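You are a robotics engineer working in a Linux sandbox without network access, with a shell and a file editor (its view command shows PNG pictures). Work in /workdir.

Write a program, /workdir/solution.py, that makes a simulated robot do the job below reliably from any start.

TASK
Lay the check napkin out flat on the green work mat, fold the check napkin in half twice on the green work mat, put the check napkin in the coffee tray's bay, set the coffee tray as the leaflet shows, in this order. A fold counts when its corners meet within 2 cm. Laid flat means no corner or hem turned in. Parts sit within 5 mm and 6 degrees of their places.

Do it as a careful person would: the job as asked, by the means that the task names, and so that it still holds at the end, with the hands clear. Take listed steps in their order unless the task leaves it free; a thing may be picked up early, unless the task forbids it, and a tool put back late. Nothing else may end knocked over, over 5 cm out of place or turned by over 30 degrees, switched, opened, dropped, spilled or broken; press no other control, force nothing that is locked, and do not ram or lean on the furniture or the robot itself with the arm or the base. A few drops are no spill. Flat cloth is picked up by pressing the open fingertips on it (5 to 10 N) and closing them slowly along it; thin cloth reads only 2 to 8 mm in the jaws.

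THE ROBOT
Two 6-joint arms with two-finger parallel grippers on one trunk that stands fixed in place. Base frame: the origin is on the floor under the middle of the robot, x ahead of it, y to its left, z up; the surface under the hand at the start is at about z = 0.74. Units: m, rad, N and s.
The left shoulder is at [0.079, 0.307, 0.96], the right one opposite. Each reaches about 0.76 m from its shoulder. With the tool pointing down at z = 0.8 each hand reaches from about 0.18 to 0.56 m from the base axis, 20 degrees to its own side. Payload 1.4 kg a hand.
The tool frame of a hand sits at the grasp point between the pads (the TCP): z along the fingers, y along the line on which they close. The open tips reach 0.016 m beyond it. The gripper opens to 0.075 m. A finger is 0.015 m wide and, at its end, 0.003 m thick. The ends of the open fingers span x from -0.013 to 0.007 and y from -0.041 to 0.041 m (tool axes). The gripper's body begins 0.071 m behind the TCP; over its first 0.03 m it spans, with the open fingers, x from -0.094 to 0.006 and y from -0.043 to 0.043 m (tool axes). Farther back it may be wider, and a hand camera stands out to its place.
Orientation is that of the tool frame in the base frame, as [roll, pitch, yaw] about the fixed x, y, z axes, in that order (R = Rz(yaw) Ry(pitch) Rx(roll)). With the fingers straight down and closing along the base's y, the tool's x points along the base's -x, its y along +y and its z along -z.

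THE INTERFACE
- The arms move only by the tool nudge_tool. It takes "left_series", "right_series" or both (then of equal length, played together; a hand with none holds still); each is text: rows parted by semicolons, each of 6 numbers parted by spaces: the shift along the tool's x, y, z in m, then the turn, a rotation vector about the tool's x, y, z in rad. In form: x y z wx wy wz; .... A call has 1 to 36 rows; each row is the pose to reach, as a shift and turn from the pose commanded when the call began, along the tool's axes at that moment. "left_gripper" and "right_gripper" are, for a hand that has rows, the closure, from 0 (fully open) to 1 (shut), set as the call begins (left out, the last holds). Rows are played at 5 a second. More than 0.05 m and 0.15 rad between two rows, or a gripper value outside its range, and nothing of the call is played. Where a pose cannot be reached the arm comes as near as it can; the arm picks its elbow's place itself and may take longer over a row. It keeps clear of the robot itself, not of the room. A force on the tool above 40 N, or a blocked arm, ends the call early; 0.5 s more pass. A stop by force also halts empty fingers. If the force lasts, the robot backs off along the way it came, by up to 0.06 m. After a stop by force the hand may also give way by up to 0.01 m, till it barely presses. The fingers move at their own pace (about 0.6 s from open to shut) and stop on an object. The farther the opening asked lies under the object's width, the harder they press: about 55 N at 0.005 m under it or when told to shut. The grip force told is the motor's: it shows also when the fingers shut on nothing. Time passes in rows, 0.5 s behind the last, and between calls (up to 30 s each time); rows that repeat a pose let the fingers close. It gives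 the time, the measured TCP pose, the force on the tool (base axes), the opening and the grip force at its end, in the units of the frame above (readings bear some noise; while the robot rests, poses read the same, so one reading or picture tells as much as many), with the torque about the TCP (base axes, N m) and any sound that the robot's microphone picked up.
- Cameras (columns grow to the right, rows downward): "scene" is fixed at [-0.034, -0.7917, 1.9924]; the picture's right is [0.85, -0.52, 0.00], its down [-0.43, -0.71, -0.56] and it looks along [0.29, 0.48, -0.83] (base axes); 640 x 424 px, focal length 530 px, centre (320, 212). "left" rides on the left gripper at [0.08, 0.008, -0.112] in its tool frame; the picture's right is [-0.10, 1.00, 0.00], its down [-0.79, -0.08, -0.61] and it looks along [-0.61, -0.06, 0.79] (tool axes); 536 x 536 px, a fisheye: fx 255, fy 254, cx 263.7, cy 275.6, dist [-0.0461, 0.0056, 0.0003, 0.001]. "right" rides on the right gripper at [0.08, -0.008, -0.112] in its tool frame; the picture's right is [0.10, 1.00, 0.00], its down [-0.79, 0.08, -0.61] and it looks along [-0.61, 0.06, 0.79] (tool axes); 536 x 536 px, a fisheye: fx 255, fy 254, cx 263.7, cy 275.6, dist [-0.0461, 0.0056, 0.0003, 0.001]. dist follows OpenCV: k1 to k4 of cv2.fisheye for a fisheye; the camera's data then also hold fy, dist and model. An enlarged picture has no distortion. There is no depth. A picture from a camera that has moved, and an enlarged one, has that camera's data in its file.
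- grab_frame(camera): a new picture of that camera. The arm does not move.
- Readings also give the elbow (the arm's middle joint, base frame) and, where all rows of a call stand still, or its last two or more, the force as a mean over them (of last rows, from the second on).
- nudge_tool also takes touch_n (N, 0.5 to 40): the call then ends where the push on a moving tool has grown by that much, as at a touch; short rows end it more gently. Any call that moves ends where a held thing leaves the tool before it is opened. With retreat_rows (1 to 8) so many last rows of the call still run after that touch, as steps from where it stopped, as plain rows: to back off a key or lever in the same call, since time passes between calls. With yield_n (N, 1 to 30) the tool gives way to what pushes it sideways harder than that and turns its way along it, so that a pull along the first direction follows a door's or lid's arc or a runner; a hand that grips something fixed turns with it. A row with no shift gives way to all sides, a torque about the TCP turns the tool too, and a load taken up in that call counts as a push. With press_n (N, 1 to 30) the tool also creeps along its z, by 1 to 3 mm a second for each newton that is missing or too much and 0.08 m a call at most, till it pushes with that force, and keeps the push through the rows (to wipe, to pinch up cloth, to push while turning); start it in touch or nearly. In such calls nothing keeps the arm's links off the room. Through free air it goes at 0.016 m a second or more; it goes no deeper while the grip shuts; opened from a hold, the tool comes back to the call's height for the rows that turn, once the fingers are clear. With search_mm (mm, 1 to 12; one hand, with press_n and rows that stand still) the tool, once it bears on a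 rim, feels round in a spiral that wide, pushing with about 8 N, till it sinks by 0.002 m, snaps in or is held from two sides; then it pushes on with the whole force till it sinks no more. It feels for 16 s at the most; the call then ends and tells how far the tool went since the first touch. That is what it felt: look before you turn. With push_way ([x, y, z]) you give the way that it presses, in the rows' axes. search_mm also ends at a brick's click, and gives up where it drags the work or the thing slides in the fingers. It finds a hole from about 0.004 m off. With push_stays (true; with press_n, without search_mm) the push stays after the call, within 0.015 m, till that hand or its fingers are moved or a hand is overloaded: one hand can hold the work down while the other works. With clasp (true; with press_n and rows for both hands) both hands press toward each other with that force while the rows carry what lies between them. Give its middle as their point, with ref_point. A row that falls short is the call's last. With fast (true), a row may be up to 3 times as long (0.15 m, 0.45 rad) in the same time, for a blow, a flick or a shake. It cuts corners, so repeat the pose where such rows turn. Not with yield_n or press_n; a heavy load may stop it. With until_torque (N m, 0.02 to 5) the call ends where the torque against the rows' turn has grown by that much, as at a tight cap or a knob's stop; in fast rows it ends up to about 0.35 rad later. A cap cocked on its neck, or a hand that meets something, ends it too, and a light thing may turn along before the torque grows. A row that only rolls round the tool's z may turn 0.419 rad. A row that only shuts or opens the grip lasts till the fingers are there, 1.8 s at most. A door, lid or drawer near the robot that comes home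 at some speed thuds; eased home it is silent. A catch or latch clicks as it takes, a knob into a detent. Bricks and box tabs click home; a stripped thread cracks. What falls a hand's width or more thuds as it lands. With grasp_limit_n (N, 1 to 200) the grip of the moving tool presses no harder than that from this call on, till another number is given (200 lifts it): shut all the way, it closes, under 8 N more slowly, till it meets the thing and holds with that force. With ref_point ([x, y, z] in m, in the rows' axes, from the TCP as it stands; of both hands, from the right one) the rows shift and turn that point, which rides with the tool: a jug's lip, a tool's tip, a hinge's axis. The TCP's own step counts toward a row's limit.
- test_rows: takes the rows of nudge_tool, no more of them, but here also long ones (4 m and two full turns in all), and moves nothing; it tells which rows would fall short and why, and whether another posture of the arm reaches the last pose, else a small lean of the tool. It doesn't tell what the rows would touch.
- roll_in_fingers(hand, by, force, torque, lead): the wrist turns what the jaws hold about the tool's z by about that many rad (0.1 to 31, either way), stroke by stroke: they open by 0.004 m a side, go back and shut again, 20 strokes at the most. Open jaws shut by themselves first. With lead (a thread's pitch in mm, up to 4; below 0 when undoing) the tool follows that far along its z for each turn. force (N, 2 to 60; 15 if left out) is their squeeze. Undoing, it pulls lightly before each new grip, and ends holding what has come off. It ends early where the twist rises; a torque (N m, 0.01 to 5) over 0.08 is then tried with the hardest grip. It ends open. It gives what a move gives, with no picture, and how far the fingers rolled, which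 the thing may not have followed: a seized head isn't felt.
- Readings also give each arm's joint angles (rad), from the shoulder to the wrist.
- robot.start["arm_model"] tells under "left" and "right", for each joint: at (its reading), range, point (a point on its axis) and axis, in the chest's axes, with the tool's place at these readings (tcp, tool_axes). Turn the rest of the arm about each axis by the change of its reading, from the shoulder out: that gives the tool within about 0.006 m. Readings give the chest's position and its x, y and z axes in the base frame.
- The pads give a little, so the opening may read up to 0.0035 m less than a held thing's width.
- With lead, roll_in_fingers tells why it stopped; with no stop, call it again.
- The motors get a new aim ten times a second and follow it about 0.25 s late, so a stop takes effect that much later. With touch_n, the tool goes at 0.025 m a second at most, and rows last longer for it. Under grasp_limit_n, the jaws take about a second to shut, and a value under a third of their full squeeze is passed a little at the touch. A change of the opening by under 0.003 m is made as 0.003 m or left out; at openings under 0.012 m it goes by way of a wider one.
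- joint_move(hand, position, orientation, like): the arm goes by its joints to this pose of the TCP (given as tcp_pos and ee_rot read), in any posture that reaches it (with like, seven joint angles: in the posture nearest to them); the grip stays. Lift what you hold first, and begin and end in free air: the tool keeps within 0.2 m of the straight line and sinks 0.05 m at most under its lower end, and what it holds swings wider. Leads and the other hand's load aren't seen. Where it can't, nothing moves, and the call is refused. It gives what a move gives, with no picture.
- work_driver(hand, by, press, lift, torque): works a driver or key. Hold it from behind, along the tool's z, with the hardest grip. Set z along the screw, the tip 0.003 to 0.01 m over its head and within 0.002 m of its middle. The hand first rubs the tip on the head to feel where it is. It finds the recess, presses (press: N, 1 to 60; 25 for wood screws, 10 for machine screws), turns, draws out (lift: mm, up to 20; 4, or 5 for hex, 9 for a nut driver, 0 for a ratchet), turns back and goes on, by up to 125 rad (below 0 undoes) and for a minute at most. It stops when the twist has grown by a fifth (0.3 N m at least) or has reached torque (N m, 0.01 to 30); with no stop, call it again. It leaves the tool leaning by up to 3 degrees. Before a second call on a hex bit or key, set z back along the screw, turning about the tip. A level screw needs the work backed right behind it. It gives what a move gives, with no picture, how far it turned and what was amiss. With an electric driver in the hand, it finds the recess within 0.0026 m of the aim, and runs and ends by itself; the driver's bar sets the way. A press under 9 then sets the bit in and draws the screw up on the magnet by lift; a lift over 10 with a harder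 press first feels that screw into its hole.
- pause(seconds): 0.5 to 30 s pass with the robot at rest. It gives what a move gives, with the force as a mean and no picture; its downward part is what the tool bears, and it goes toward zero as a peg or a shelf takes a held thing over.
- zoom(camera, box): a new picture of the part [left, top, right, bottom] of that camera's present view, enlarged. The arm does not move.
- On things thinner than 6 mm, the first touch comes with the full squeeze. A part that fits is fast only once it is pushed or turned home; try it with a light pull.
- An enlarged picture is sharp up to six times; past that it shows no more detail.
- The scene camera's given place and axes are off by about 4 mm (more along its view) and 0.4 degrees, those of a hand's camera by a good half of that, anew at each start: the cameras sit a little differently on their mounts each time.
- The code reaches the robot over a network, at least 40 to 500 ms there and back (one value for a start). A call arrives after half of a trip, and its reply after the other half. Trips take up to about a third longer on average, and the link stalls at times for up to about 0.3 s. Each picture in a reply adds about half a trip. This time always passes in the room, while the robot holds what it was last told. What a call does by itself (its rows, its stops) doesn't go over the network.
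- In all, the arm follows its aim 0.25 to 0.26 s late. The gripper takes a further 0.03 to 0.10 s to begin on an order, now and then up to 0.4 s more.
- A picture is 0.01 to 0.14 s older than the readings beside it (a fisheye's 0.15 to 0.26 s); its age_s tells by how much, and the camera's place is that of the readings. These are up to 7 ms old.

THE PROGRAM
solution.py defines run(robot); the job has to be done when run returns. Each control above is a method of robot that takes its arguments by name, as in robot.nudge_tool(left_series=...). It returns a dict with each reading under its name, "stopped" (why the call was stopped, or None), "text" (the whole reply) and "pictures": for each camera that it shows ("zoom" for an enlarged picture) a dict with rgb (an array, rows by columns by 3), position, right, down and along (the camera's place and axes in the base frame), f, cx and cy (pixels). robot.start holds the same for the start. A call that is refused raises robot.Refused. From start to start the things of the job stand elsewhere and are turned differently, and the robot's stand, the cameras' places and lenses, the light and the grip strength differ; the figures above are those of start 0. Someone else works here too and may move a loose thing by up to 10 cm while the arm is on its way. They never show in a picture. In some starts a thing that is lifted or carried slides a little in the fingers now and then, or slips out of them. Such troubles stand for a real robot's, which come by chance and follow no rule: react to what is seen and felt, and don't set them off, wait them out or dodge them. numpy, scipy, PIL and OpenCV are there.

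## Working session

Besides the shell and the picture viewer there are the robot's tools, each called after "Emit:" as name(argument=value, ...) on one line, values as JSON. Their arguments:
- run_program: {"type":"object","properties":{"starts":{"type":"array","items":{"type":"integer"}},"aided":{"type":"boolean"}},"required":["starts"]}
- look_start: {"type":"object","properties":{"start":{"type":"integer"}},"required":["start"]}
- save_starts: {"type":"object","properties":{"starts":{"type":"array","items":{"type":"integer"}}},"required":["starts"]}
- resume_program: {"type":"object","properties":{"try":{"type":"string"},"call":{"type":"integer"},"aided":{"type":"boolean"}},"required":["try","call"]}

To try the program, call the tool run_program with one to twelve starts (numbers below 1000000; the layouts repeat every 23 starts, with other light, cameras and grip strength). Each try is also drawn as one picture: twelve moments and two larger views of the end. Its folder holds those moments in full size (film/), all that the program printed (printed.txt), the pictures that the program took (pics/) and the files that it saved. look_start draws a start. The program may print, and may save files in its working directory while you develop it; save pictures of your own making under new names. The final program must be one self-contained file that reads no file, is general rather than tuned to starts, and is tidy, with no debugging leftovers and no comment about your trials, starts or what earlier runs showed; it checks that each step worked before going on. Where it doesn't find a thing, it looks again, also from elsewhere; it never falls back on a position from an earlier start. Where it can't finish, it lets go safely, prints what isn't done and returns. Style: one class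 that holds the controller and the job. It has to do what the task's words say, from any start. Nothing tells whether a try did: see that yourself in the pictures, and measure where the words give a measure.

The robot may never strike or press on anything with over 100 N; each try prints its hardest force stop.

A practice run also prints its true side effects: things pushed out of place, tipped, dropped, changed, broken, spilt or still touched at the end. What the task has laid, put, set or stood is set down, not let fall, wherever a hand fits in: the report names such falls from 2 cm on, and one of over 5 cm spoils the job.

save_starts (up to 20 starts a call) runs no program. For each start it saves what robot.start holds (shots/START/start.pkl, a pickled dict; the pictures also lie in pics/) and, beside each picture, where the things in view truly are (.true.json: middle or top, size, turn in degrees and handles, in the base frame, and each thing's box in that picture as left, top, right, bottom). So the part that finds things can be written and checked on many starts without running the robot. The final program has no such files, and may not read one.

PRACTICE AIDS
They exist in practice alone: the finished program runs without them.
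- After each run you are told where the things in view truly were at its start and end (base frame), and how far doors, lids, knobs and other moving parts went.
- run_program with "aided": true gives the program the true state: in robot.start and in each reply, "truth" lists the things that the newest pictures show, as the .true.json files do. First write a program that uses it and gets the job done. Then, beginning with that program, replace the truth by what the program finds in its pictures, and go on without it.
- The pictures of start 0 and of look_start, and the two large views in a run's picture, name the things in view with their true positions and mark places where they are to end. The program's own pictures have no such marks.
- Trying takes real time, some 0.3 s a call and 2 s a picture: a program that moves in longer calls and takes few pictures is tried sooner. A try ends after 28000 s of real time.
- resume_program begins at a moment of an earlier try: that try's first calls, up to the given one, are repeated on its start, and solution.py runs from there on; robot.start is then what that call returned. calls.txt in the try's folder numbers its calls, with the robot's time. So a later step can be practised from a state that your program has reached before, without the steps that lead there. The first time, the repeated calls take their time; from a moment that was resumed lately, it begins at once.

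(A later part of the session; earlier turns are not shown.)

```bash
cd /workdir; cat src/d_napkin.py src/dev.py
```

```text
# ---------------------------------------------------------------- finding the napkin

def disc(radius):
    size = 2 * int(round(radius / CELL)) + 1
    return cv2.getStructuringElement(cv2.MORPH_ELLIPSE, (size, size))


def grown(mask, radius):
    """The mask grown by a radius, or shrunk where that is negative."""
    change = cv2.dilate if radius > 0 else cv2.erode
    return change(mask.astype(np.uint8), disc(abs(radius))) > 0


def blurred(image, sigma):
    return cv2.GaussianBlur(image.astype(np.float32), (0, 0), sigma / CELL)


def unhidden(view, points):
    """Which points lie in the picture and clear of the camera's own gripper."""
    pixels = project(view, points)
    free = ((pixels > 0) & (pixels < np.array(view["rgb"].shape[1::-1]) - 1)).all(-1)
    if "hand" in view:
        tip, axes = view["hand"]
        eye = (view["position"] - tip) @ axes
        rays = (points - view["position"]) @ axes
        x, y, _ = np.moveaxis(eye + rays * (-eye[2] / np.maximum(rays[..., 2:], 1e-3)), -1, 0)
        beside = np.abs(y) - view["opening"] / 2
        past = 0.009 - x
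        free &= (past < 0) | (beside > 0.006 + 0.7 * past) | ((beside < -0.004 - 0.1 * past) & (past < 0.1))
    return free


def trimmed(rgb, rough):
    """A rough mask of the cloth, filled in and cut back to where the light falls to half."""
    rough = binary_fill_holes(grown(grown(rough, 0.004), -0.004))
    halfway = sum(change(rgb[..., 0], disc(0.008)) for change in (cv2.erode, cv2.dilate)) / 2
    return blurred(binary_fill_holes(grown(rough, -0.004) | (rough & (rgb[..., 0] > halfway))), 0.002) > 0.5


def cloth_mask(rgb, free):
    """The largest patch of red and white check on the green mat. It may go on behind what hides it."""
    green = free & (greenness(rgb) > 0.06)
    if green.sum() < 500:
        return np.zeros_like(free)
    red, blue = (tint - np.median(tint[green]) for tint in tints(rgb))
    light = free * rgb[..., 0] / np.median(rgb[green, 0])
    spots = (red - blurred(np.clip(red, 0.25, 1), 0.008) > 0.1) & (red > 0.5) & (red + 2 * blue > 0.4)
    spots = grown(grown(spots & (light > 0.55), -0.002), 0.002)
    white = (light > 1.35) | (free & (rgb[..., 0] > 245))
    rough = grown(spots, 0.026) & (red > 0.12) & (white | ((light > 0.5) & (red > 0.3)))
    solid = grown(grown(rough, -0.004), 0.004)
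    count, labels = cv2.connectedComponents((solid | (grown(~free, 0.004) & grown(solid, 0.026))).astype(np.uint8))
    votes = np.bincount(labels[spots], minlength=count + 1)[1:]
    if votes.max() < 40:
        return np.zeros_like(free)
    return trimmed(rgb, rough & grown(solid & (labels == 1 + votes.argmax()), 0.008))


def within(pose, half, places):
    """Which places lie in a rectangle of these half sides."""
    return (np.abs(unplaced(pose, places)) < half).all(-1)


def weave_of(rgb, mask, places):
    """A complex field: its angle is four times the weave's heading, its size tells how plain
    the check is there (near one where the cloth lies flat)."""
    weight = blurred(mask, 0.016) + 1e-3
    red = tints(rgb)[0]
    red = mask * (red - blurred(mask * red, 0.016) / weight)
    headings = np.arange(0, 180, 7.5)
    phases = [2 * np.pi / CHECK * places @ way(heading) for heading in headings]
    waves = np.array([np.hypot(blurred(red * np.cos(p), 0.016), blurred(red * np.sin(p), 0.016)) for p in phases])
    pairs = waves[:12] * waves[12:]
    field = np.tensordot(np.exp(4j * np.radians(headings[:12])), pairs, 1)
    return field / (0.55 * blurred(red ** 2, 0.016) * weight + 1e-6)


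def read_napkin(view, middle, off_limits, half=0.29):
    """What a view shows of the napkin round a place, or None. Off_limits lists rectangles."""
    places = grid(middle, half, CELL)
    rgb = from_above(view, places, TABLE + 0.002)
    free = unhidden(view, at_height(places, TABLE))
    for pose, sides in off_limits:
        free &= ~within(pose, sides, places)
    return described(places, rgb, free, cloth_mask(rgb, free) & free)


def read_bay(view, tray):
    """What a view shows of the napkin within the rim of the dark bay, or None."""
    middle = placed(tray, [BAY, 0])
    places = grid(middle, 0.19, CELL)
    rgb = from_above(view, places, BAY_FLOOR + 0.006)
    free = within(np.r_[middle, tray[2]], BAY_HALF, places) & unhidden(view, at_height(places, BAY_FLOOR))
    cork = np.percentile(rgb[within(np.r_[placed(tray, [0.04, 0]), tray[2]], (0.015, 0.1), places), 0], 70)
    light, red = free & (rgb[..., 0] > 0.5 * cork), tints(rgb)[0]
    spots = grown(grown(light & (red - blurred(red, 0.008) > 0.1) & (red > 0.3), -0.002), 0.002)
    return described(places, rgb, free, trimmed(rgb, light & grown(spots, 0.026)))


def described(places, rgb, free, mask):
    """The maps and measures of the cloth in a mask, or None where there is hardly any."""
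    contours = cv2.findContours(mask.astype(np.uint8), cv2.RETR_EXTERNAL, cv2.CHAIN_APPROX_NONE)[0]
    if mask.sum() * CELL ** 2 < 0.003:
        return None
    cells = max(contours, key=len)[:, 0, ::-1]
    free[[0, -1]] = free[:, [0, -1]] = False
    return {"places": places, "rgb": rgb, "free": free, "mask": mask, "outline": places[tuple(cells.T)],
            "cut": grown(~free, 0.004)[tuple(cells.T)], "middle": places[mask].mean(0),
            "area": mask.sum() * (CELL / NAPKIN) ** 2, "weave": weave_of(rgb, mask, places),
            "depth": cv2.distanceTransform(mask.astype(np.uint8), cv2.DIST_L2, 5) * CELL - CELL / 2}


def looked_up(napkin, name, places):
    """The values of one of the napkin's maps at places."""
    cells = np.rint((places - napkin["places"][0, 0]) / CELL).astype(int)
    return napkin[name][tuple(np.moveaxis(np.clip(cells, 0, len(napkin["mask"]) - 1), -1, 0))]


def pinchable(napkin, places, heading):
    """At which places both fingertips of a hand with this heading come down on the cloth."""
    feet = placed(np.r_[0, 0, heading], list(product((-0.006, 0.01), (-PINCH / 2, PINCH / 2))))
    return looked_up(napkin, "depth", places[:, None] + feet).min(1) > 0.005


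def weave_heading(napkin):
    """The heading of the napkin's threads that lies nearest to zero."""
    return np.degrees(np.angle(napkin["weave"][napkin["mask"]].mean())) / 4


def best_turn(napkin):
    """The turn after which the two neatest opposite hems lie at the sides, and the worst one near."""
    heading = weave_heading(napkin)
    band = np.array(list(product(np.linspace(0.12, 0.16, 9), np.linspace(-0.16, 0.16, 33))))
    neat = {}
    for side in (0, 90, 180, 270):
        places = placed(np.r_[napkin["middle"], heading + side], band)
        plain = (looked_up(napkin, "weave", places) * np.exp(-4j * np.radians(heading))).real
        neat[side] = np.mean(looked_up(napkin, "mask", places) * (0.5 + np.minimum(plain, 0.5)))
    merits = {turn: neat[(90 - turn) % 360] + neat[(270 - turn) % 360] + 0.3 * (neat[-turn % 360] - neat[(180 - turn) % 360])
              for turn in (0, 90, -90) if abs(turn - heading) < 110}
    return max(merits, key=merits.get) - heading


def turn_to_hem(napkin, again):
    """The turn that brings the best hem to the far side. Again tells that the one there was just used."""
    options = [(0, 0)]
    for worth, ((start, _), (end, _)) in hems_of(napkin):
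        angle = wrap(90 - heading_of(end - start))
        if abs(angle) < 135 and length(end - start) > 0.205:
            there = abs(angle) < 50
            options.append((500 * worth - 0.12 * abs(angle) - (25 * again if there else 8), 0 if there else angle))
    return max(options)[1]


def tips_of(napkin):
    """The outline's outer vertices, anticlockwise."""
    hull = cv2.convexHull(napkin["outline"].astype(np.float32))
    return cv2.approxPolyDP(hull, 0.007, True)[:, 0].astype(float)


def hems_of(napkin, inset=0.008):
    """Stretches of the outline along which the cloth lies flat with its weave running that way.
    Gives the worth of each and, near its two ends, a place to pinch and the hem's heading there;
    the cloth lies to the left of that heading."""
    hems, outline = [], napkin["outline"]
    for start, end in permutations(tips_of(napkin), 2):
        span, along = length(end - start), unit(end - start)
        inward = along @ about_z(-90)[:2, :2]
        ahead, deep = (outline - start) @ along, (outline - start) @ inward
        if not 0.6 * NAPKIN < span < 1.15 * NAPKIN or deep.min() < -0.04:
            continue
        run = np.arange(0, span, CELL)
        line = start + run[:, None] * along
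        depths = np.arange(-0.042, 0.04, CELL / 2)
        begins = depths[looked_up(napkin, "mask", line[:, None] + depths[:, None] * inward).argmax(1)]
        edge = line + np.convolve(np.pad(begins, 10, "edge"), np.full(21, 1 / 21), "valid")[:, None] * inward
        headings = heading_of(np.gradient(edge, axis=0))
        weave = looked_up(napkin, "weave", edge + 0.02 * inward) * np.exp(-4j * np.radians(headings))
        fit = (weave / np.maximum(np.abs(weave), 0.6)).real - 0.04 * np.maximum(np.abs(wrap(headings - heading_of(along))) - 12, 0)
        # The sides that meet the hem tell where its corners are, even if these are turned in.
        first, last = (2 * outermost(ahead[deep < 0.045]) - outermost(ahead[deep < 0.09]) for outermost in (np.min, np.max))
        wanted = np.array([min(first, 0) + STUB, max(last, span) - STUB])
        ends = np.where((run > 0.02) & (run < span - 0.02), np.minimum(fit, 0.5) - 15 * np.abs(run - wanted[:, None]), -9).argmax(1)
        if fit[ends].min() > 0 and ends[1] - ends[0] > 0.16 / CELL:
            reach = run[ends[1]] - run[ends[0]] - np.abs(run[ends] - wanted).sum()
            worth = reach * (min(fit[ends].min(), 0.6) + np.maximum(fit, 0).mean()) / 1.6
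            hems.append((worth, [(edge[i] + inset * inward, headings[i] + np.degrees(np.angle(weave[i])) / 4) for i in ends]))
    return sorted(hems, key=lambda hem: -hem[0])


def quadrangle(napkin):
    """The four corners (anticlockwise) where the outline's sides meet, how far the cloth falls
    short of each, and how far the outline strays from its sides."""
    outline = napkin["outline"]
    corners = cv2.boxPoints(cv2.minAreaRect(outline.astype(np.float32))).astype(float)
    corners = corners[np.argsort(heading_of(corners - corners.mean(0)))]
    for _ in range(2):
        sides = np.roll(corners, -1, 0) - corners
        normals = unit(sides) @ about_z(90)[:2, :2]
        offsets = outline[:, None] - corners
        off, run = (offsets * normals).sum(2), (offsets * unit(sides)).sum(2)
        inner = (run > 0.02) & (run < length(sides) - 0.02) & (np.abs(off).argmin(1)[:, None] == range(4))
        if inner.sum(0).min() < 8:
            return corners, np.ones(4), 1.0
        lines = np.array([cv2.fitLine(outline[own].astype(np.float32), cv2.DIST_L1, 0, 1e-4, 1e-4)[:, 0]
                          for own in inner.T], float)
        normals = lines[:, :2] @ about_z(90)[:2, :2]
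        levels = (normals * lines[:, 2:]).sum(1)
        corners = np.array([np.linalg.lstsq(normals[[i - 1, i]], levels[[i - 1, i]], rcond=None)[0] for i in range(4)])
    return corners, length(outline[:, None] - corners).min(0), np.abs(off[inner]).max()


def folds_in(napkin, slack, closed_corner):
    """How many even folds the napkin's outline shows, or None where it isn't neat. Layers that lie
    askew blunt the corners and make the outline too large."""
    corners, short, stray = quadrangle(napkin)
    sides = length(corners - np.roll(corners, 1, 0))
    if max(short.max(), stray) < 0.0105 and np.abs(sides - NAPKIN - 0.004).max() < 0.014 and napkin["area"] > 0.99:
        return 0
    excess = np.sort(sides) - (NAPKIN + 0.003) / np.array([2, 2, 1, 1])
    if max(short.max(), excess.max()) < 0.0135 + slack and max(stray, -excess.min()) < 0.015 + slack:
        return 1
    excess = sides - (NAPKIN + 0.003) / 2
    meeting = (corners @ way(closed_corner)).argmin()
    apart = short[meeting] + max(excess[meeting], excess[meeting - 3], 0)
    if max(apart, short.max(), stray, *np.abs(excess)) < 0.0175 + slack:
        return 2
    return None


def skew_of(napkin):
    """How much longer the diagonal from the near right corner is than the other one."""
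    corners = quadrangle(napkin)[0]
    first = (corners @ way(135)).argmax()
    return length(corners[first - 1] - corners[first - 3]) - length(corners[first] - corners[first - 2])


def side_middles(napkin):
    corners = quadrangle(napkin)[0]
    return (corners + np.roll(corners, 1, 0)) / 2


def halving_thread(napkin, heading):
    """Both ends, the right one first, of the thread that halves the napkin and runs about this
    way. It is followed by the pattern, so that skew and wrinkles don't mislead."""
    places, mask = napkin["places"], napkin["mask"]
    red = tints(napkin["rgb"])[0]
    red = mask * (red - blurred(mask * red, 0.016) / (blurred(mask, 0.016) + 1e-3))
    rate = 2 * np.pi / CHECK
    across = max(way(heading + 90 + np.arange(-8, 8.1, 0.5)),
                 key=lambda direction: abs((red * np.exp(-1j * rate * places @ direction)).sum()))
    wave = red * np.exp(-1j * rate * places @ across)
    wave = (blurred(wave.real, 0.016) + 1j * blurred(wave.imag, 0.016)) / wave.sum()
    counted = {**napkin, "count": places @ across + np.angle(wave) / rate}
    outline = napkin["outline"]
    count = looked_up(counted, "count", outline)
    aside = (outline - napkin["middle"]) @ way(heading)
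    ahead = (outline - napkin["middle"]) @ across
    half = np.mean([np.median(count[(np.abs(aside) < 0.09) & (side * ahead > 0)]) for side in (-1, 1)])
    return [outline[(side * aside > 0) & (np.abs(count - half) < 0.008)].mean(0) for side in (-1, 1)]


def shift_between(before, after, place, guess, reach):
    """How far the cloth round a place lies shifted in a later reading, within a reach of a guess,
    and the share that fits."""
    def marks(napkin, places):
        red = tints(looked_up(napkin, "rgb", places))[0]
        mask = looked_up(napkin, "mask", places)
        return (mask * (1 + 0.25 * np.tanh((red - np.median(red[mask])) / 0.15)) if mask.any() else mask).astype(np.float32)

    guess = np.rint(guess / CELL) * CELL
    small, large = grid(place, 0.19, CELL), grid(place + guess, 0.19 + reach, CELL)
    old, new = marks(before, small), marks(after, large)
    old_free, new_free = (looked_up(n, "free", p).astype(np.float32) for n, p in ((before, small), (after, large)))
    weight = old_free * (0.06 + np.exp(-(length(small - place) / 0.07) ** 2)).astype(np.float32)
    squares, overlap, count = (cv2.matchTemplate(a * new_free, b * weight, cv2.TM_CCORR) for a, b in
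                               ((new ** 2, 1), (new, old), (1, old ** 2)))
    shifts = grid((0, 0), reach, CELL)
    fit = 2 * overlap / (squares + count + 0.02 * (weight * old ** 2).sum() + 1e-6)
    merit = fit - length(shifts) ** 2 * 10
    near = np.maximum(merit - merit.max() + 0.004, 0) * (length(shifts - shifts.reshape(-1, 2)[merit.argmax()]) < 0.005)
    return guess + np.tensordot(near, shifts, 2) / near.sum(), fit.flat[merit.argmax()]

import pickle, time
np.set_printoptions(precision=4,suppress=True,linewidth=170)
A=np.array
class Tap:
    def __init__(s,robot,job): s.r=robot; s.job=job; s.start=robot.start; s.Refused=getattr(robot,'Refused',Exception); s.n=0
    def __getattr__(s,name):
        def f(**k):
            r=getattr(s.r,name)(**k); s.n+=1
            if r.get('truth') is not None: s.job.truth=r['truth']
            return r
        return f
class Dev(CoffeeJob):
    def __init__(s,robot):
        s.logf=open('log.txt','w'); s.t0=time.time(); s.truth=robot.start.get('truth'); s.nv=0
        CoffeeJob.__init__(s,Tap(robot,s))
    def pr(s,*a): print(*a,file=s.logf,flush=True)
    def play(s,series,opening=None,**o):
        import sys
        f=sys._getframe(1); names=[]
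        while f and len(names)<3:
            if f.f_code.co_name not in('move','travel','<lambda>'): names.append(f.f_code.co_name)
            f=f.f_back
        try: CoffeeJob.play(s,series,opening,**o)
        except Trouble as e:
            s.pr('TROUBLE',e,[(k,v) for k,v in s.reply.items() if 'out of reach' in k]); raise
        finally:
            for h in series:
                p,R=s.pose(h)
                s.pr(' ','<'.join(names[:2]),'c%d'%s.robot.n,'t',s.reply['clock'],int(time.time()-s.t0),h[0],p.round(3),'err',((p-s.goal[h][0])*1000).round(0),'F',s.reply[h+'_contact_force'],'w',s.width(h),s.reply[h+'_grip_force'])
    def look(s,camera):
        v=CoffeeJob.look(s,camera); s.nv+=1
        import sys
        d={k:x for k,x in v.items() if k!='rgb'}; d['truth']=s.truth; d['by']=sys._getframe(1).f_code.co_name; d['png']=cv2.imencode('.png',v['rgb'])[1]; d['widths']={h:s.width(h) for h in HANDS}; d['poses']={h:s.pose(h) for h in HANDS}
        pickle.dump(d,open('view%03d.pkl'%s.nv,'wb')); s.pr('  view',s.nv,camera,d['by'])
        return v
    def sight_tray(s,view,guess=None):
        t=time.process_time(); r=CoffeeJob.sight_tray(s,view,guess)
        s.pr('SIGHT',view['camera'],s.tray.round(4) if r else None,len(s.trays),[np.r_[np.degrees(s.arms[h]['error'][:6]),1000*s.arms[h]['error'][6:]].round(1).tolist() for h in HANDS],'cpu %.1f'%(time.process_time()-t)); return r
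    def thing(s,n):
        t=s.truth['things'] if isinstance(s.truth,dict) else s.truth
        return [x for x in t if x['name']==n][0]
    def nap(s,tag=''):
        n=[x for x in (s.truth['things'] if isinstance(s.truth,dict) else s.truth or []) if x['name']=='check napkin']
        if not n: return np.zeros((0,3))
        n=n[0]; s.pr('NAP',tag,n['own_corners'],n['lies_open'],n['top_z']); return np.array(n['own_corners'])

    def save(s,tag):
        d={k:v for k,v in s.__dict__.items() if k not in('robot','logf','reply','t0')}; d['calls']=s.robot.n
        pickle.dump(d,open('state_%s.pkl'%tag,'wb')); s.pr('SAVED',tag,'call',s.robot.n,'clock',s.reply['clock'])
    def top(s,hand,place,tag='',z=1.04,back=0.12,turn=0):
        s.travel({hand:s.viewpoint(hand,A(place),z,back,turn)},hold=1); v=s.look(hand)
        im=from_above(v,grid(place,0.27,0.001),TABLE+0.002)[::-1,::-1,::-1].astype(np.uint8).copy()
        C=s.nap(tag)
        for i,c in enumerate(C): cv2.putText(im,str(i),(int(270-(c[1]-place[1])*1000)-4,int(270-(c[0]-place[0])*1000)+4),0,0.45,(255,0,0),1)
        cv2.imwrite('top%03d_%s.png'%(s.nv,tag),im); return C
    P={}
    def snap(s,tag):
        for h in s.P.get('snap',()):
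            im=s.robot.grab_frame(camera=h)['pictures'][h]['rgb']; s.ns=getattr(s,'ns',0)+1
            cv2.imwrite('snap%03d_%s_%s.png'%(s.ns,h[0],tag),im[110:340,130:400,::-1])
    def find_napkin(s):
        n=CoffeeJob.find_napkin(s); C=s.nap('look')
        im=cv2.resize(np.ascontiguousarray(n['rgb'][::-1,::-1,::-1]).astype(np.uint8),None,fx=1.5,fy=1.5); top=n['places'][-1,-1]
        px=lambda p:tuple(int(x) for x in np.rint(((top-A(p)[:2])[::-1]/CELL+.5)*1.5-.5))
        for i,c in enumerate(C): cv2.putText(im,str(i),px(c+A([-.005,.005,0])),0,0.45,(255,0,0),1)
        s.im=im; s.top_=top; s.imname='top%03d.png'%s.nv; cv2.imwrite(s.imname,im); s.save('v%d'%s.nv); return n
    def pinch(s,napkin,grips,*a,**k):
        px=lambda p:tuple(int(x) for x in np.rint(((s.top_-A(p)[:2])[::-1]/CELL+.5)*1.5-.5))
        for p,h,*l in grips.values():
            for sg in(1,-1): cv2.line(s.im,px(p+sg*.02*way(h+90)-.006*way(h)),px(p+sg*.02*way(h+90)+.01*way(h)),(0,0,0),2)
        cv2.imwrite(s.imname,s.im); return CoffeeJob.pinch(s,napkin,grips,*a,**k)
def resumed(robot,path):
    s=Dev.__new__(Dev); s.__dict__.update(pickle.load(open(path,'rb'))); s.logf=open('log.txt','w'); s.t0=time.time()
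    s.robot=Tap(robot,s); s.robot.n=s.calls; s.reply=robot.start; s.__dict__.setdefault('tried',[]); s.__dict__.setdefault('last_step',[])
    for arm in s.arms.values(): arm.setdefault('pressing',False)
    if 'home' not in s.arms['left']:
        for h,arm in s.arms.items(): arm['error']=np.zeros(12); arm['home']=inverse(arm,[0.35,0.3*SIDE[h],0.9],pointing(0))[0]
        s.calibrate(); s.calibrate(); s.mounts={h:(A([0.0804,0.0079*SIDE[h],-0.128]),None) for h in HANDS}
    return s
def variant():
    import glob
    return max(int(f.split('/')[-1][:3]) for f in glob.glob('/workdir/runs/*'))
def lay4(j,tag):
    n=[x for x in (j.truth['things'] if isinstance(j.truth,dict) else j.truth or []) if x['name']=='check napkin']
    if not n: return
    C=A(n[0]['own_corners']); D=length(C[:,None]-C)[np.triu_indices(4,1)]
    j.pr('L',tag,'open',n[0]['lies_open'],'y',(1000*(C[:,1]-C[1,1])).round().astype(int).tolist(),'x',(1000*(C[:,0]-C[1,0])).round().astype(int).tolist(),'z',(1000*(C[:,2]-TABLE)).round().astype(int).tolist(),'D',np.sort(1000*D).round().astype(int).tolist(),'top %d'%(1000*(n[0]['top_z']-TABLE)),'hz %d'%(1000*(j.pose('right')[0][2]-TABLE)),'t',j.reply['clock'])
Dev.lay4=lay4
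def truth_parts(t):
    t=t['things'] if isinstance(t,dict) else t
    return [(x['name'].split()[-1],A([*x['centre'][:2],x['foot_top_z'][0]]),x) for x in t if x['name'].split()[-1] in PARTS]
def note(j,tag,kind,miss):
    out=''
    if j.truth:
        try:
            if tag.startswith('close'):
                p=min([p for kk,p,x in truth_parts(j.truth) if kk==kind],key=lambda p:length(p-miss)); miss=miss-p
            else:
                k=j.thing('coffee tray'); T=A([*k['centre'][:2],k['yaw']+90]); seat=seat_of(T,*SETTING[j.done-(tag=='set')])
                p,x=min([(p,x) for kk,p,x in truth_parts(j.truth) if kk==kind],key=lambda r:length(r[0]-seat)); out='true %s tilt %s'%((1000*(p-seat)).round(0),x['tilt'])
        except Exception as e: out=repr(e)
    j.pr('N',tag,kind,(1000*miss).round(1),out,'F',j.reply['left_contact_force'],'w',j.width('left'))
Dev.note=note
def found(j,r):
    T=truth_parts(j.truth) if j.truth else []
    j.pr('FOUND',*['%s %.2f/%d'%(k[:3],s,min(999,1000*min([length(q[:2]-p[:2]) for kk,q,_ in T if kk==k]+[9]))) for s,k,p in r])
Dev.found=found
def snap_set(j,kind):
    if j.truth: j.look('left'); j.note('set',kind,np.zeros(3))
Dev.snap_set=snap_set
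def layout(j):
    import json
    c=A(j.thing('crockery tray')['centre'][:2])
    def at(s):
        t=json.load(open(f'/workdir/shots/{s}/pics/000_scene.true.json'))['things']
        return A([x for x in t if x['name']=='crockery tray'][0]['centre'][:2])
    return min(range(23),key=lambda s:length(at(s)-c))

def quad_note(j,n):
    corners,short,stray=quadrangle(n); sides=np.sort(length(corners-np.roll(corners,1,0)))
    j.pr("QUAD area %.3f"%n["area"],"short",(1000*short).round().astype(int).tolist(),"stray %.0f"%(1000*stray),"sides",(1000*sides).round().astype(int).tolist(),'skew %.0f'%(1000*skew_of(n)),'last',j.last_step,j.in_vain)
Dev.quad_note=quad_note
def bay_note(j,n):
    j.lay4('bay'); j.save('bay%d'%j.nv)
    if n:
        quad_note(j,n); j.pr('L bay at',(1000*(unplaced(j.tray,n['middle'])-[BAY,0])).round(),folds_in(n,0.014,j.closed_corner))
        rgb=n['rgb'].copy(); rgb[grown(n['mask'],.002)&~n['mask']]=(0,0,255)
        cv2.imwrite('top%03d.png'%j.nv,cv2.resize(np.ascontiguousarray(rgb[::-1,::-1,::-1]).astype(np.uint8),None,fx=2,fy=2))
Dev.bay_note=bay_note
Dev.carry_note=lambda j,tag:j.lay4(tag)
```

```bash
cd /workdir; cat src/k_motion.py
```

```text
class Trouble(Exception):
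    """A step did not work."""


class CoffeeJob:
    """Controls the two arms and does the job."""

    def __init__(self, robot):
        self.robot = robot
        self.reply = robot.start
        self.arms = {hand: self.make_arm(hand) for hand in HANDS}
        self.mounts = {hand: self.mount(hand, robot.start["pictures"][hand]) for hand in HANDS}
        self.goal = {}
        self.sightings = []     # of the cork insert; the calibration rests on them
        self.finger_offsets = {}
        self.trays = []         # each pose in which the coffee tray was seen, the present one last
        self.tray_moved = True
        self.stations = {}      # the poses that it is slid to
        self.mat_edge = None
        self.crockery = None
        self.work = None        # the middle of the napkin's near hem, when it lies flat
        self.fold_at = None     # and of its first fold
        self.napkin_at = None
        self.tried = []         # where the napkin couldn't be taken hold of
        self.last_step = None   # toward laying it flat
        self.widest = 0         # the largest share of it that has lain open
        self.in_vain = 0        # how often it was laid by a hem since
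        self.pulls = 0          # how often it was drawn out to be square
        self.folds = None       # none till it has lain flat
        self.closed_corner = 0  # the heading of the corner in which its folds meet
        self.stowed = False     # whether it has been drawn toward the bay
        self.done = 0           # how many of the leaflet's steps
        for hand in HANDS:
            self.take_reading_as_goal(hand)

    # ------------------------------------------------------------ moving

    def make_arm(self, hand):
        model, chest = self.reply["arm_model"][hand], np.array(self.reply["chest position"])
        limits = np.array(model["range"])[JOINTS]
        arm = {"at": np.array(model["at"])[JOINTS], "axis": unit(np.array(model["axis"])[JOINTS]),
               "point": np.array(model["point"])[JOINTS] + chest, "tcp": model["tcp"] + chest,
               "axes": Rotation.from_matrix(np.transpose(model["tool_axes"])).as_matrix(),
               "low": limits[:, 0] + [0.1, 0.1, 0.45, 0.1, 0.1, 0.06],
               "high": limits[:, 1] - [0.1, 0.1, 0.1, 0.07, 0.1, 0.06], "error": np.zeros(12)}
        return {**arm, "home": inverse(arm, [0.35, 0.3 * SIDE[hand], 0.9], pointing(0))[0]}

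    def shoulder(self, hand):
        return self.arms[hand]["point"][0, :2]

    def reading(self, hand):
        """Joint angles, TCP and tool axes as the motors tell them."""
        return (np.array(self.reply[f"{hand}_joint angles"])[JOINTS],
                np.array(self.reply[f"{hand}_tcp_pos"]),
                Rotation.from_euler("xyz", self.reply[f"{hand}_ee_rot"]).as_matrix())

    def corrected(self, hand, reading, error):
        joints, tcp, axes = reading
        model_tcp, model_axes = forward(self.arms[hand], joints[None])[:2]
        tip, true_axes, _ = true_pose(self.arms[hand], joints[None], error)
        return tip[0] + tcp - model_tcp[0], true_axes[0] @ model_axes[0].T @ axes

    def pose(self, hand):
        return self.corrected(hand, self.reading(hand), self.arms[hand]["error"])

    def width(self, hand):
        return self.reply[f"{hand}_grip_width"]

    def take_reading_as_goal(self, hand):
        joints, tcp, axes = self.reading(hand)
        self.arms[hand].update(joints=joints, sent=joints, aim=(tcp, axes), lag=np.zeros(6), pressing=False)
        self.goal[hand] = self.pose(hand)

    def move(self, paths, pace=0.045, hold=0, opening=None, push=None, **options):
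        """Lead hands through poses, in step with each other. Paths maps a hand to one pose or to
        a list; opening maps a hand to its jaws' width; push to a force with which it presses
        on arriving, or all the way if it presses already."""
        paths = {h: path if isinstance(path, list) else [path] for h, path in paths.items()}
        rows = {hand: [self.goal[hand]] for hand in paths}
        for targets in zip(*paths.values()):
            legs = [(rows[hand][-1], target) for hand, target in zip(paths, targets)]
            turns = [rotation_vector(start[1].T @ end[1]) for start, end in legs]
            count = int(np.ceil(max(1, *(length(end[0] - start[0]) / pace for start, end in legs),
                                    *(length(turn) / 0.13 for turn in turns))))
            for hand, (start, end), turn in zip(paths, legs, turns):
                rows[hand] += [(start[0] + share * (end[0] - start[0]), start[1] @ rotation(share * turn))
                               for share in np.arange(1, count + 1) / count]
        plans = {hand: leaning_inverse(self.arms[hand], *map(np.array, zip(*rows[hand][1:])))
                 for hand in paths}
        if not all(reached.all() for _, reached in plans.values()):
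            raise Trouble("a pose is out of reach")
        series = {}
        for hand, (joints, _) in plans.items():
            arm, series[hand] = self.arms[hand], []
            for row in joints:
                arm["lag"] = np.clip(arm["lag"] + row - arm["joints"], -FRICTION_LAG, FRICTION_LAG)
                arm["joints"] = row
                series[hand].append(row + arm["lag"])
            if push and hand in push:
                bends = true_pose(arm, joints, arm["error"])[2][..., :3] @ push[hand] / STIFFNESS
                if arm["pressing"]:
                    series[hand] = list(series[hand] + bends)
                else:
                    series[hand] += [series[hand][-1] + share * bends[-1] for share in (0.5, 1.0)]
            arm["pressing"] = bool(push) and hand in push
            self.goal[hand] = rows[hand][-1]
        count = max(map(len, series.values())) + hold
        self.play({hand: joints + joints[-1:] * (count - len(joints))
                   for hand, joints in series.items()}, opening, **options)

    def play(self, series, opening=None, slips=False, **options):
        """Send rows of joint angles as tool poses, within the limits of a row and of a call."""
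        knots = {h: np.array([self.arms[h]["sent"], *rows]) for h, rows in series.items()}
        needs = []
        for hand, joints in knots.items():
            tcp, axes = forward(self.arms[hand], joints)[:2]
            needs += [length(np.diff(tcp, axis=0)) / 0.047,
                      length(rotation_vector(axes[:-1].transpose(0, 2, 1) @ axes[1:])) / 0.142]
        counts = np.maximum(np.ceil(np.max(needs, 0)), 1).astype(int)
        fine = {hand: np.vstack([np.linspace(a, b, n + 1)[1:] for a, b, n in zip(q, q[1:], counts)])
                for hand, q in knots.items()}
        for hand, width in (opening or {}).items():
            options[f"{hand}_gripper"] = float(np.clip(1 - width / JAW, 0, 1))
        for first in range(0, counts.sum(), 36):
            for hand, joints in fine.items():
                arm, joints = self.arms[hand], joints[first:first + 36]
                tcp, axes = forward(arm, joints)[:2]
                start, frame = arm["aim"]
                rows = np.c_[(tcp - start) @ frame, rotation_vector(frame.T @ axes)]
                options[f"{hand}_series"] = ";".join(" ".join(f"{v:.6f}" for v in row) for row in rows)
                arm.update(sent=joints[-1], aim=(tcp[-1], axes[-1]))
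            self.reply = self.robot.nudge_tool(**options)
            if self.reply["stopped"] or (counts.sum() > 1 and any("out of reach" in key for key in self.reply)):
                for hand in series:
                    self.take_reading_as_goal(hand)
                if slips and "left the tool" in (self.reply["stopped"] or ""):
                    self.pr("SLIP")
                    return self.play({hand: [joints[-1]] for hand, joints in fine.items()})
                raise Trouble(self.reply["stopped"] or "an arm fell short")

    def jaws(self, opening, rows=1, **options):
        self.play({hand: [self.arms[hand]["sent"]] * rows for hand in opening}, opening, **options)

    def settle(self, hands, within=0.002, tries=3):
        """Work against the joints' friction till the fingertips stand over their goals."""
        for _ in range(tries):
            series = {}
            for hand in hands:
                arm, (tip, axes) = self.arms[hand], self.pose(hand)
                want, want_axes, jacobian = (x[0] for x in true_pose(arm, arm["joints"][None], arm["error"]))
                if length((want - tip) * [1, 1, 0.4]) > within:
                    miss = np.linalg.solve(jacobian.T, np.r_[want - tip, rotation_vector(want_axes @ axes.T)])
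                    trail = (arm["sent"] - arm["joints"] + miss) * np.sign(miss)
                    lag = np.sign(miss) * np.clip(trail, 0.7 * FRICTION_LAG, 3 * FRICTION_LAG)
                    arm["lag"] = np.where(np.abs(miss) > 0.002, lag, arm["sent"] - arm["joints"])
                    series[hand] = [arm["joints"] + arm["lag"]]
            if not series:
                return
            self.play(series)

    def raised(self, hand, z=CLEAR):
        tip, axes = self.goal[hand]
        return at_height(tip, max(tip[2], z)), axes

    def travel(self, targets, height=CLEAR, **options):
        """Go up, across and down to poses."""
        self.move({hand: [self.raised(hand, height), (at_height(tip, max(tip[2], height)), axes), (tip, axes)]
                   for hand, (tip, axes) in targets.items()}, **options)

    def parked(self, hand):
        return at_height(self.shoulder(hand) + 0.24 * way(35 * SIDE[hand]), 0.97), pointing(20 * SIDE[hand], 10)

    def stance(self, hand, place, headings, heights=(TABLE, CLEAR), lean_cost=0.7, most_lean=45):
        """The cheapest (heading, lean) in which the hand reaches a place at these heights, or None.
        Headings holds (heading, cost) pairs."""
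        bearing = heading_of(place[:2] - self.shoulder(hand))
        options = sorted((cost + lean_cost * lean + 0.1 * abs(wrap(heading - bearing)), wrap(heading), lean)
                         for heading, cost in headings if abs(wrap(heading - bearing)) < 108
                         for lean in range(0, most_lean + 1, 5))
        if not options:
            return None
        axes = np.array([pointing(heading, lean) for _, heading, lean in options])
        good = (place[0] + axes[:, 0] @ BULK[:, :3].T - BULK[:, 3]).min(1) > TRUNK
        axes = axes @ rotation([0, 0.09, 0])        # pressing bends the wrist
        for z in heights:
            good &= inverse(self.arms[hand], np.tile(at_height(place, z), (len(axes), 1)), axes)[1]
        return options[good.argmax()][1:] if good.any() else None

    def room(self, poses, spare=0.0):
        """How far the arms in these poses stay from the crockery and, less a spare, from each other."""
        balls = []
        for hand, (tip, axes) in poses.items():
            joints = leaning_inverse(self.arms[hand], tip[None], axes[None])[0]
            tip, axes, _ = true_pose(self.arms[hand], joints, self.arms[hand]["error"])
            elbow, wrist = forward(self.arms[hand], joints)[2][0, 2:4]
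            balls.append(np.r_[np.c_[tip + BULK[:, :3] @ axes[0].T, BULK[:, 3]],
                               np.c_[np.linspace(elbow, wrist, 6), np.full(6, 0.045)]])
        every = np.vstack(balls)
        beyond = np.c_[np.abs(unplaced(self.crockery, every)) - CROCKERY_HALF + 0.02, every[:, 2] - TABLE - 0.082]
        gaps = [length(np.maximum(beyond, 0)) - every[:, 3]]
        gaps += [length(a[:, None, :3] - b[:, :3]) - a[:, None, 3] - b[:, 3] - spare for a, b in permutations(balls, 2)]
        return min(gap.min() for gap in gaps)

    def attempt(self, action, *arguments, **options):
        """Whether an action goes through."""
        try:
            action(*arguments, **options)
        except (Trouble, self.robot.Refused) as trouble:
            self.pr("FAILED", trouble)
            return False
        return True

    def persist(self, action, *arguments, tries=3, **options):
        """Repeat an action till it goes through; after each failure, open the jaws and withdraw."""
        for _ in range(tries - 1):
            if self.attempt(action, *arguments, **options):
                return
            self.let_loose()
            self.withdraw()
        action(*arguments, **options)

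    def let_loose(self):
        """Open the jaws a little, so that they hold nothing and push nothing aside."""
        self.attempt(self.jaws, {hand: self.width(hand) + 0.01 for hand in HANDS})

    def restate_aim(self, hand):
        """A call that ended early has left the motors' aim unknown, so give it outright."""
        arm = self.arms[hand]
        tcp, axes = arm["aim"]
        self.reply = self.robot.joint_move(hand=hand, position=list(tcp), like=list(np.insert(arm["sent"], 2, 0)),
                                           orientation=list(Rotation.from_matrix(axes).as_euler("xyz")))

    def withdraw(self):
        """Take the hands to their parking poses."""
        for hand in HANDS + HANDS[:1]:
            self.attempt(self.travel, {hand: self.parked(hand)})
        for hand in HANDS:
            self.attempt(self.restate_aim, hand)

    # ------------------------------------------------------------ looking

    def look(self, camera):
        """A new view, taken at rest; a hand camera's place is corrected by the calibration."""
        for _ in range(4):
            self.reply = self.robot.pause(seconds=0.5)
            picture = self.robot.grab_frame(camera=camera)["pictures"][camera]
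            view = {**picture, "camera": camera,
                    "axes": np.array([picture[axis] for axis in ("right", "down", "along")])}
            if camera == "scene":
                return view
            view.update(reading=self.reading(camera), opening=self.width(camera), mount=self.mount(camera, picture))
            if length(view["mount"][0] - self.mounts[camera][0]) < 0.001:
                break
        return self.calibrated(view)

    def mount(self, hand, picture):
        """Where a hand's camera sits, from the fingertips and in the tool's axes."""
        _, tcp, axes = self.reading(hand)
        return ((picture["position"] - tcp) @ axes - [0, 0, TIP],
                np.array([picture[axis] for axis in ("right", "down", "along")]) @ axes)

    def calibrated(self, view):
        hand = view["camera"]
        if hand == "scene":
            return view
        error = self.arms[hand]["error"]
        tip, axes = self.corrected(hand, view["reading"], error)
        return {**view, "hand": (tip, axes), "position": tip + axes @ (view["mount"][0] + error[9:]),
                "axes": view["mount"][1] @ axes.T}

    def viewpoint(self, hand, place, z=1.03, back=0.10, turn=0.0):
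        """A pose from which the hand's camera sees a place clear of the fingers."""
        offset = place[:2] - self.shoulder(hand)
        reach = np.clip(length(offset) - back, 0.2, 0.42)
        lean = 20 + 60 * max(0, length(offset) - back - reach)
        return (at_height(self.shoulder(hand) + reach * unit(offset), z),
                pointing(heading_of(offset) + turn, min(lean, 45)))

    @property
    def tray(self):
        return self.trays[-1]

    def cork_middle(self):
        return placed(self.tray, [np.mean(CORK_SPAN[:2]), 0])

    def rough_trays(self, view, guess, known):
        """Poses from which to fit the coffee tray: where it is thought to be, then where its cork
        is found. Each comes with the view to use and the share of the outline that must fit."""
        if guess is None:
            area = (0.65, -0.2), (0.2, 0.35), np.arange(-48, 49, 4)
        else:
            area = placed(guess, [np.mean(CORK_SPAN[:2]), 0]), (0.13, 0.13), guess[2] + np.arange(-32, 33, 4)
            if known:
                yield guess, view, 0.7
        trials = [view] if known else [shifted(view, np.r_[np.radians(tilt) * view["axes"][0], 0, 0, 0],
                                               view["hand"][0]) for tilt in (-8, -4, 0, 4, 8)]
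        (score, tray), trial = max(((search_cork(t, *area), t) for t in trials), key=lambda found: found[0][0])
        if score > 0.25:
            yield tray, trial, 0.35 if score > 0.65 else 0.55

    def sight_tray(self, view, guess=None):
        """Find the cork insert in a view and add that to the calibration. Tells whether it was found."""
        camera = view["camera"]
        known = camera == "scene" or any(seen["camera"] == camera for seen in self.sightings)
        for tray, trial, needed in self.rough_trays(view, self.tray if guess is None and self.trays else guess, known):
            if camera == "scene":
                pivot, frame = at_height(tray, CORK_TOP), np.eye(3)
                leeway, noise = [0.002, 0.002, 0.1, 0.03, 0.03, 0.001], [1, 1, 0.008, 0.01, 0.01, 1]
            else:
                frame = trial["axes"].T @ view["mount"][1]
                pivot = trial["position"] - frame @ view["mount"][0]
                leeway, noise = [0.03 if known else 0.1] * 2 + [0.1, 0.03, 0.03, 0.015], [0.006] * 3 + [0.0012] * 3
            change, covariance, share, miss = fit_cork(trial, tray, pivot, np.array(leeway), self.set_parts(tray))
            if share > needed and miss < 0.42:
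                break
        else:
            return False
        if not self.trays or (known and (length(tray[:2] - self.tray[:2]) > 0.035
                                         or abs(tray[2] - self.tray[2]) > 8)):
            self.tray_moved = True
        if self.tray_moved:
            self.trays.append(tray)
            self.tray_moved = False
        back = about_z(tray[2]).T
        spreads, directions = np.linalg.eigh(4 * covariance + np.diag(np.square(noise)))
        self.sightings.append({
            "camera": camera, "reading": view.get("reading", (pivot, frame)), "tray": len(self.trays) - 1,
            "place": back @ (pivot + change[3:] - at_height(tray, 0.0)),
            "axes": back @ rotation(change[:3]) @ frame,
            "weight": (directions / np.sqrt(np.abs(spreads))).T})
        self.calibrate()
        return True

    def calibrate(self):
        """Fit both arms' errors and the coffee tray's poses to the sightings."""
        def misses(state):
            errors, out = dict(zip(HANDS, state[:24].reshape(2, 12))), []
            for arm, error in zip(self.arms.values(), errors.values()):
                at_home = np.diff(forward(arm, arm["home"] + [0 * error[:6], error[:6]])[0], axis=0)[0]
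                out.append((error + np.r_[np.zeros(6), at_home, 0, 0, 0]) / ARM_SPREAD)
            out += [[(errors[hand][10] + offset) / 0.0004] for hand, offset in self.finger_offsets.items()]
            for seen in self.sightings:
                tray, camera = state[24:].reshape(-1, 3)[seen["tray"]], seen["camera"]
                place, axes = seen["reading"][-2:]
                if camera != "scene":
                    place, axes = self.corrected(camera, seen["reading"], errors[camera])
                    place = place + axes @ errors[camera][9:]
                turn = about_z(tray[2])
                out.append(seen["weight"] @ np.r_[rotation_vector(turn @ seen["axes"] @ axes.T),
                                                  turn @ seen["place"] + at_height(tray, 0.0) - place])
            return np.concatenate(out)

        start = np.concatenate([self.arms[hand]["error"] for hand in HANDS] + self.trays)
        scale = np.r_[ARM_SPREAD, ARM_SPREAD, [0.01, 0.01, 2] * len(self.trays)]
        state = least_squares(misses, start, loss="soft_l1", f_scale=2, x_scale=scale, max_nfev=6).x
        self.trays = list(state[24:].reshape(-1, 3))
        for hand, error in zip(HANDS, state[:24].reshape(2, 12)):
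            self.arms[hand]["error"] = error

    def find_fingers(self, hand, wide):
        """Narrow the jaws in front of a view just taken, to see how the camera sits on the hand."""
        self.jaws({hand: 0.036}, rows=2)
        offset = finger_offset(wide, self.look(hand))
        self.pr("FINGER", hand, offset)
        if offset is not None:
            self.finger_offsets[hand] = offset

    def survey(self):
        """Find the coffee tray, the mat and the crockery tray, and calibrate both hands."""
        self.travel({hand: self.parked(hand) for hand in HANDS}, opening=dict.fromkeys(HANDS, JAW))
        views = [self.look("scene")]
        self.sight_tray(views[0])
        for hand, other in (("right", "left"), ("left", "right")):
            for attempt, (z, back, turn) in enumerate(((1.03, 0.14, 15), (0.98, 0.06, -15), (1.06, 0.18, 0),
                                                       (0.98, 0.02, 0), (1.06, 0.24, -25))):
                place = self.cork_middle() if self.trays else np.array([0.65, -0.4 + 0.1 * attempt])
                self.travel({hand: self.viewpoint(hand, place, z, back, turn), other: self.parked(other)},
                            opening=dict.fromkeys(HANDS, JAW), hold=1)
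                views.append(self.look(hand))
                if hand not in self.finger_offsets:
                    self.find_fingers(hand, views[-1])
                self.sight_tray(views[-1])
                if sum(seen["camera"] == hand for seen in self.sightings) == 2:
                    break
            else:
                raise Trouble(f"the {hand} hand's camera doesn't find the coffee tray")
        for place in ((0.42, 0.25), (0.42, 0.45), (0.5, 0.1)):
            self.travel({"left": self.viewpoint("left", np.array(place))}, opening={"left": JAW}, hold=1)
            views.append(self.look("left"))
            self.mat_edge, self.crockery, score = survey_mat([self.calibrated(view) for view in views], self.tray)
            self.pr('MAT',self.mat_edge,self.crockery,score)
            if score > 0.5:
                return
        raise Trouble("the crockery tray isn't found")

    # ------------------------------------------------------------ sliding the coffee tray

    def find_tray(self, hand, guess=None):
        for z, back, turn in ((0.96, 0.12, 0), (1.04, 0.16, 20), (1.04, 0.08, -20)):
            cork = placed(self.tray if guess is None else guess, [np.mean(CORK_SPAN[:2]), 0])
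            self.travel({hand: self.viewpoint(hand, cork, z, back, turn)}, hold=1)
            if self.sight_tray(self.look(hand), guess) or self.sight_tray(self.look("scene"), guess):
                return
        raise Trouble("the coffee tray isn't found")

    def rim_grip(self, poses):
        """A place on the bay's rim and the tool's axes, both in the tray's frame, by which the
        right hand can lead the tray through these poses."""
        grips = [((x, side * RIM[1]), 0) for x in (-0.06, -0.11, -0.16) for side in (-1, 1)]
        grips.insert(0 if np.ptp([pose[2] for pose in poses]) > 45 < max(pose[2] for pose in poses) else len(grips), ((-RIM[0], 0.0), -90))
        for lean in (0, 10, 20, 30):
            for place, turn in grips:
                tips = [at_height(placed(pose, place), z) for pose in poses for z in (TABLE + 0.008, CLEAR)]
                axes = [pointing(pose[2] + turn, lean) for pose in poses for _ in range(2)]
                if min(tip[0] for tip in tips) > 0.2 and inverse(self.arms["right"], tips, axes)[1].all():
                    return np.array(place), pointing(turn, lean)
        raise Trouble("the coffee tray's rim is out of reach")

    def route_to(self, target):
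        """Poses of the coffee tray on a way that keeps it clear of what stands farther back. It
        makes a quarter turn on the right, about the end of its bay."""
        if abs(target[2] - self.tray[2]) > 45 < max(target[2], self.tray[2]):
            stops = [[max(target, self.tray, key=lambda pose: pose[2])[0], -0.31, 90]]
        else:
            nearer = min(self.tray[0], target[0])
            stops = [[nearer, *self.tray[1:]], [nearer, *target[1:]]]
        ends = [np.r_[placed(np.array(pose), [-RIM[0], 0]), pose[2]] for pose in (self.tray, *stops, target)]
        steps = np.vstack([np.linspace(a, b, 7)[1:] for a, b in zip(ends, ends[1:])
                           if length((b - a) * [1, 1, 0.002]) > 0.005])
        return [np.r_[placed(end, [RIM[0], 0]), end[2]] for end in steps]

    def slide_tray(self, station, within=0.02):
        """Slide the coffee tray over the table by its rim to one of its stations."""
        hand, target = "right", self.stations[station]
        for _ in range(5):
            if length(self.tray[:2] - target[:2]) < within and abs(self.tray[2] - target[2]) < 8:
                return
            route = self.route_to(target)
            place, axes = self.rim_grip([self.tray] + route)

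            def on_rim(pose, z=TABLE + 0.0095):
                return at_height(placed(pose, place), z), about_z(pose[2]) @ axes

            self.travel({hand: on_rim(self.tray, TABLE + 0.07), "left": self.parked("left")},
                        opening={hand: 0.028}, hold=1)
            planned = self.tray
            if not self.sight_tray(self.look(hand)):
                self.find_tray(hand)
                self.travel({hand: on_rim(self.tray, TABLE + 0.07)})
            if length(self.tray[:2] - planned[:2]) > 0.02:
                continue
            self.move({hand: [on_rim(self.tray, TABLE + 0.04), on_rim(self.tray)]}, pace=0.02)
            self.settle([hand], within=0.003, tries=2)
            self.jaws({hand: 0}, grasp_limit_n=200)
            if 0.003 < self.width(hand) < 0.012:
                self.move({hand: [on_rim(pose) for pose in route]}, pace=0.025)
                guess = target
            else:
                guess = self.tray
            self.jaws({hand: 0.022})
            self.tray_moved = True
            self.find_tray(hand, guess)
        raise Trouble("the coffee tray doesn't go where it should")
```

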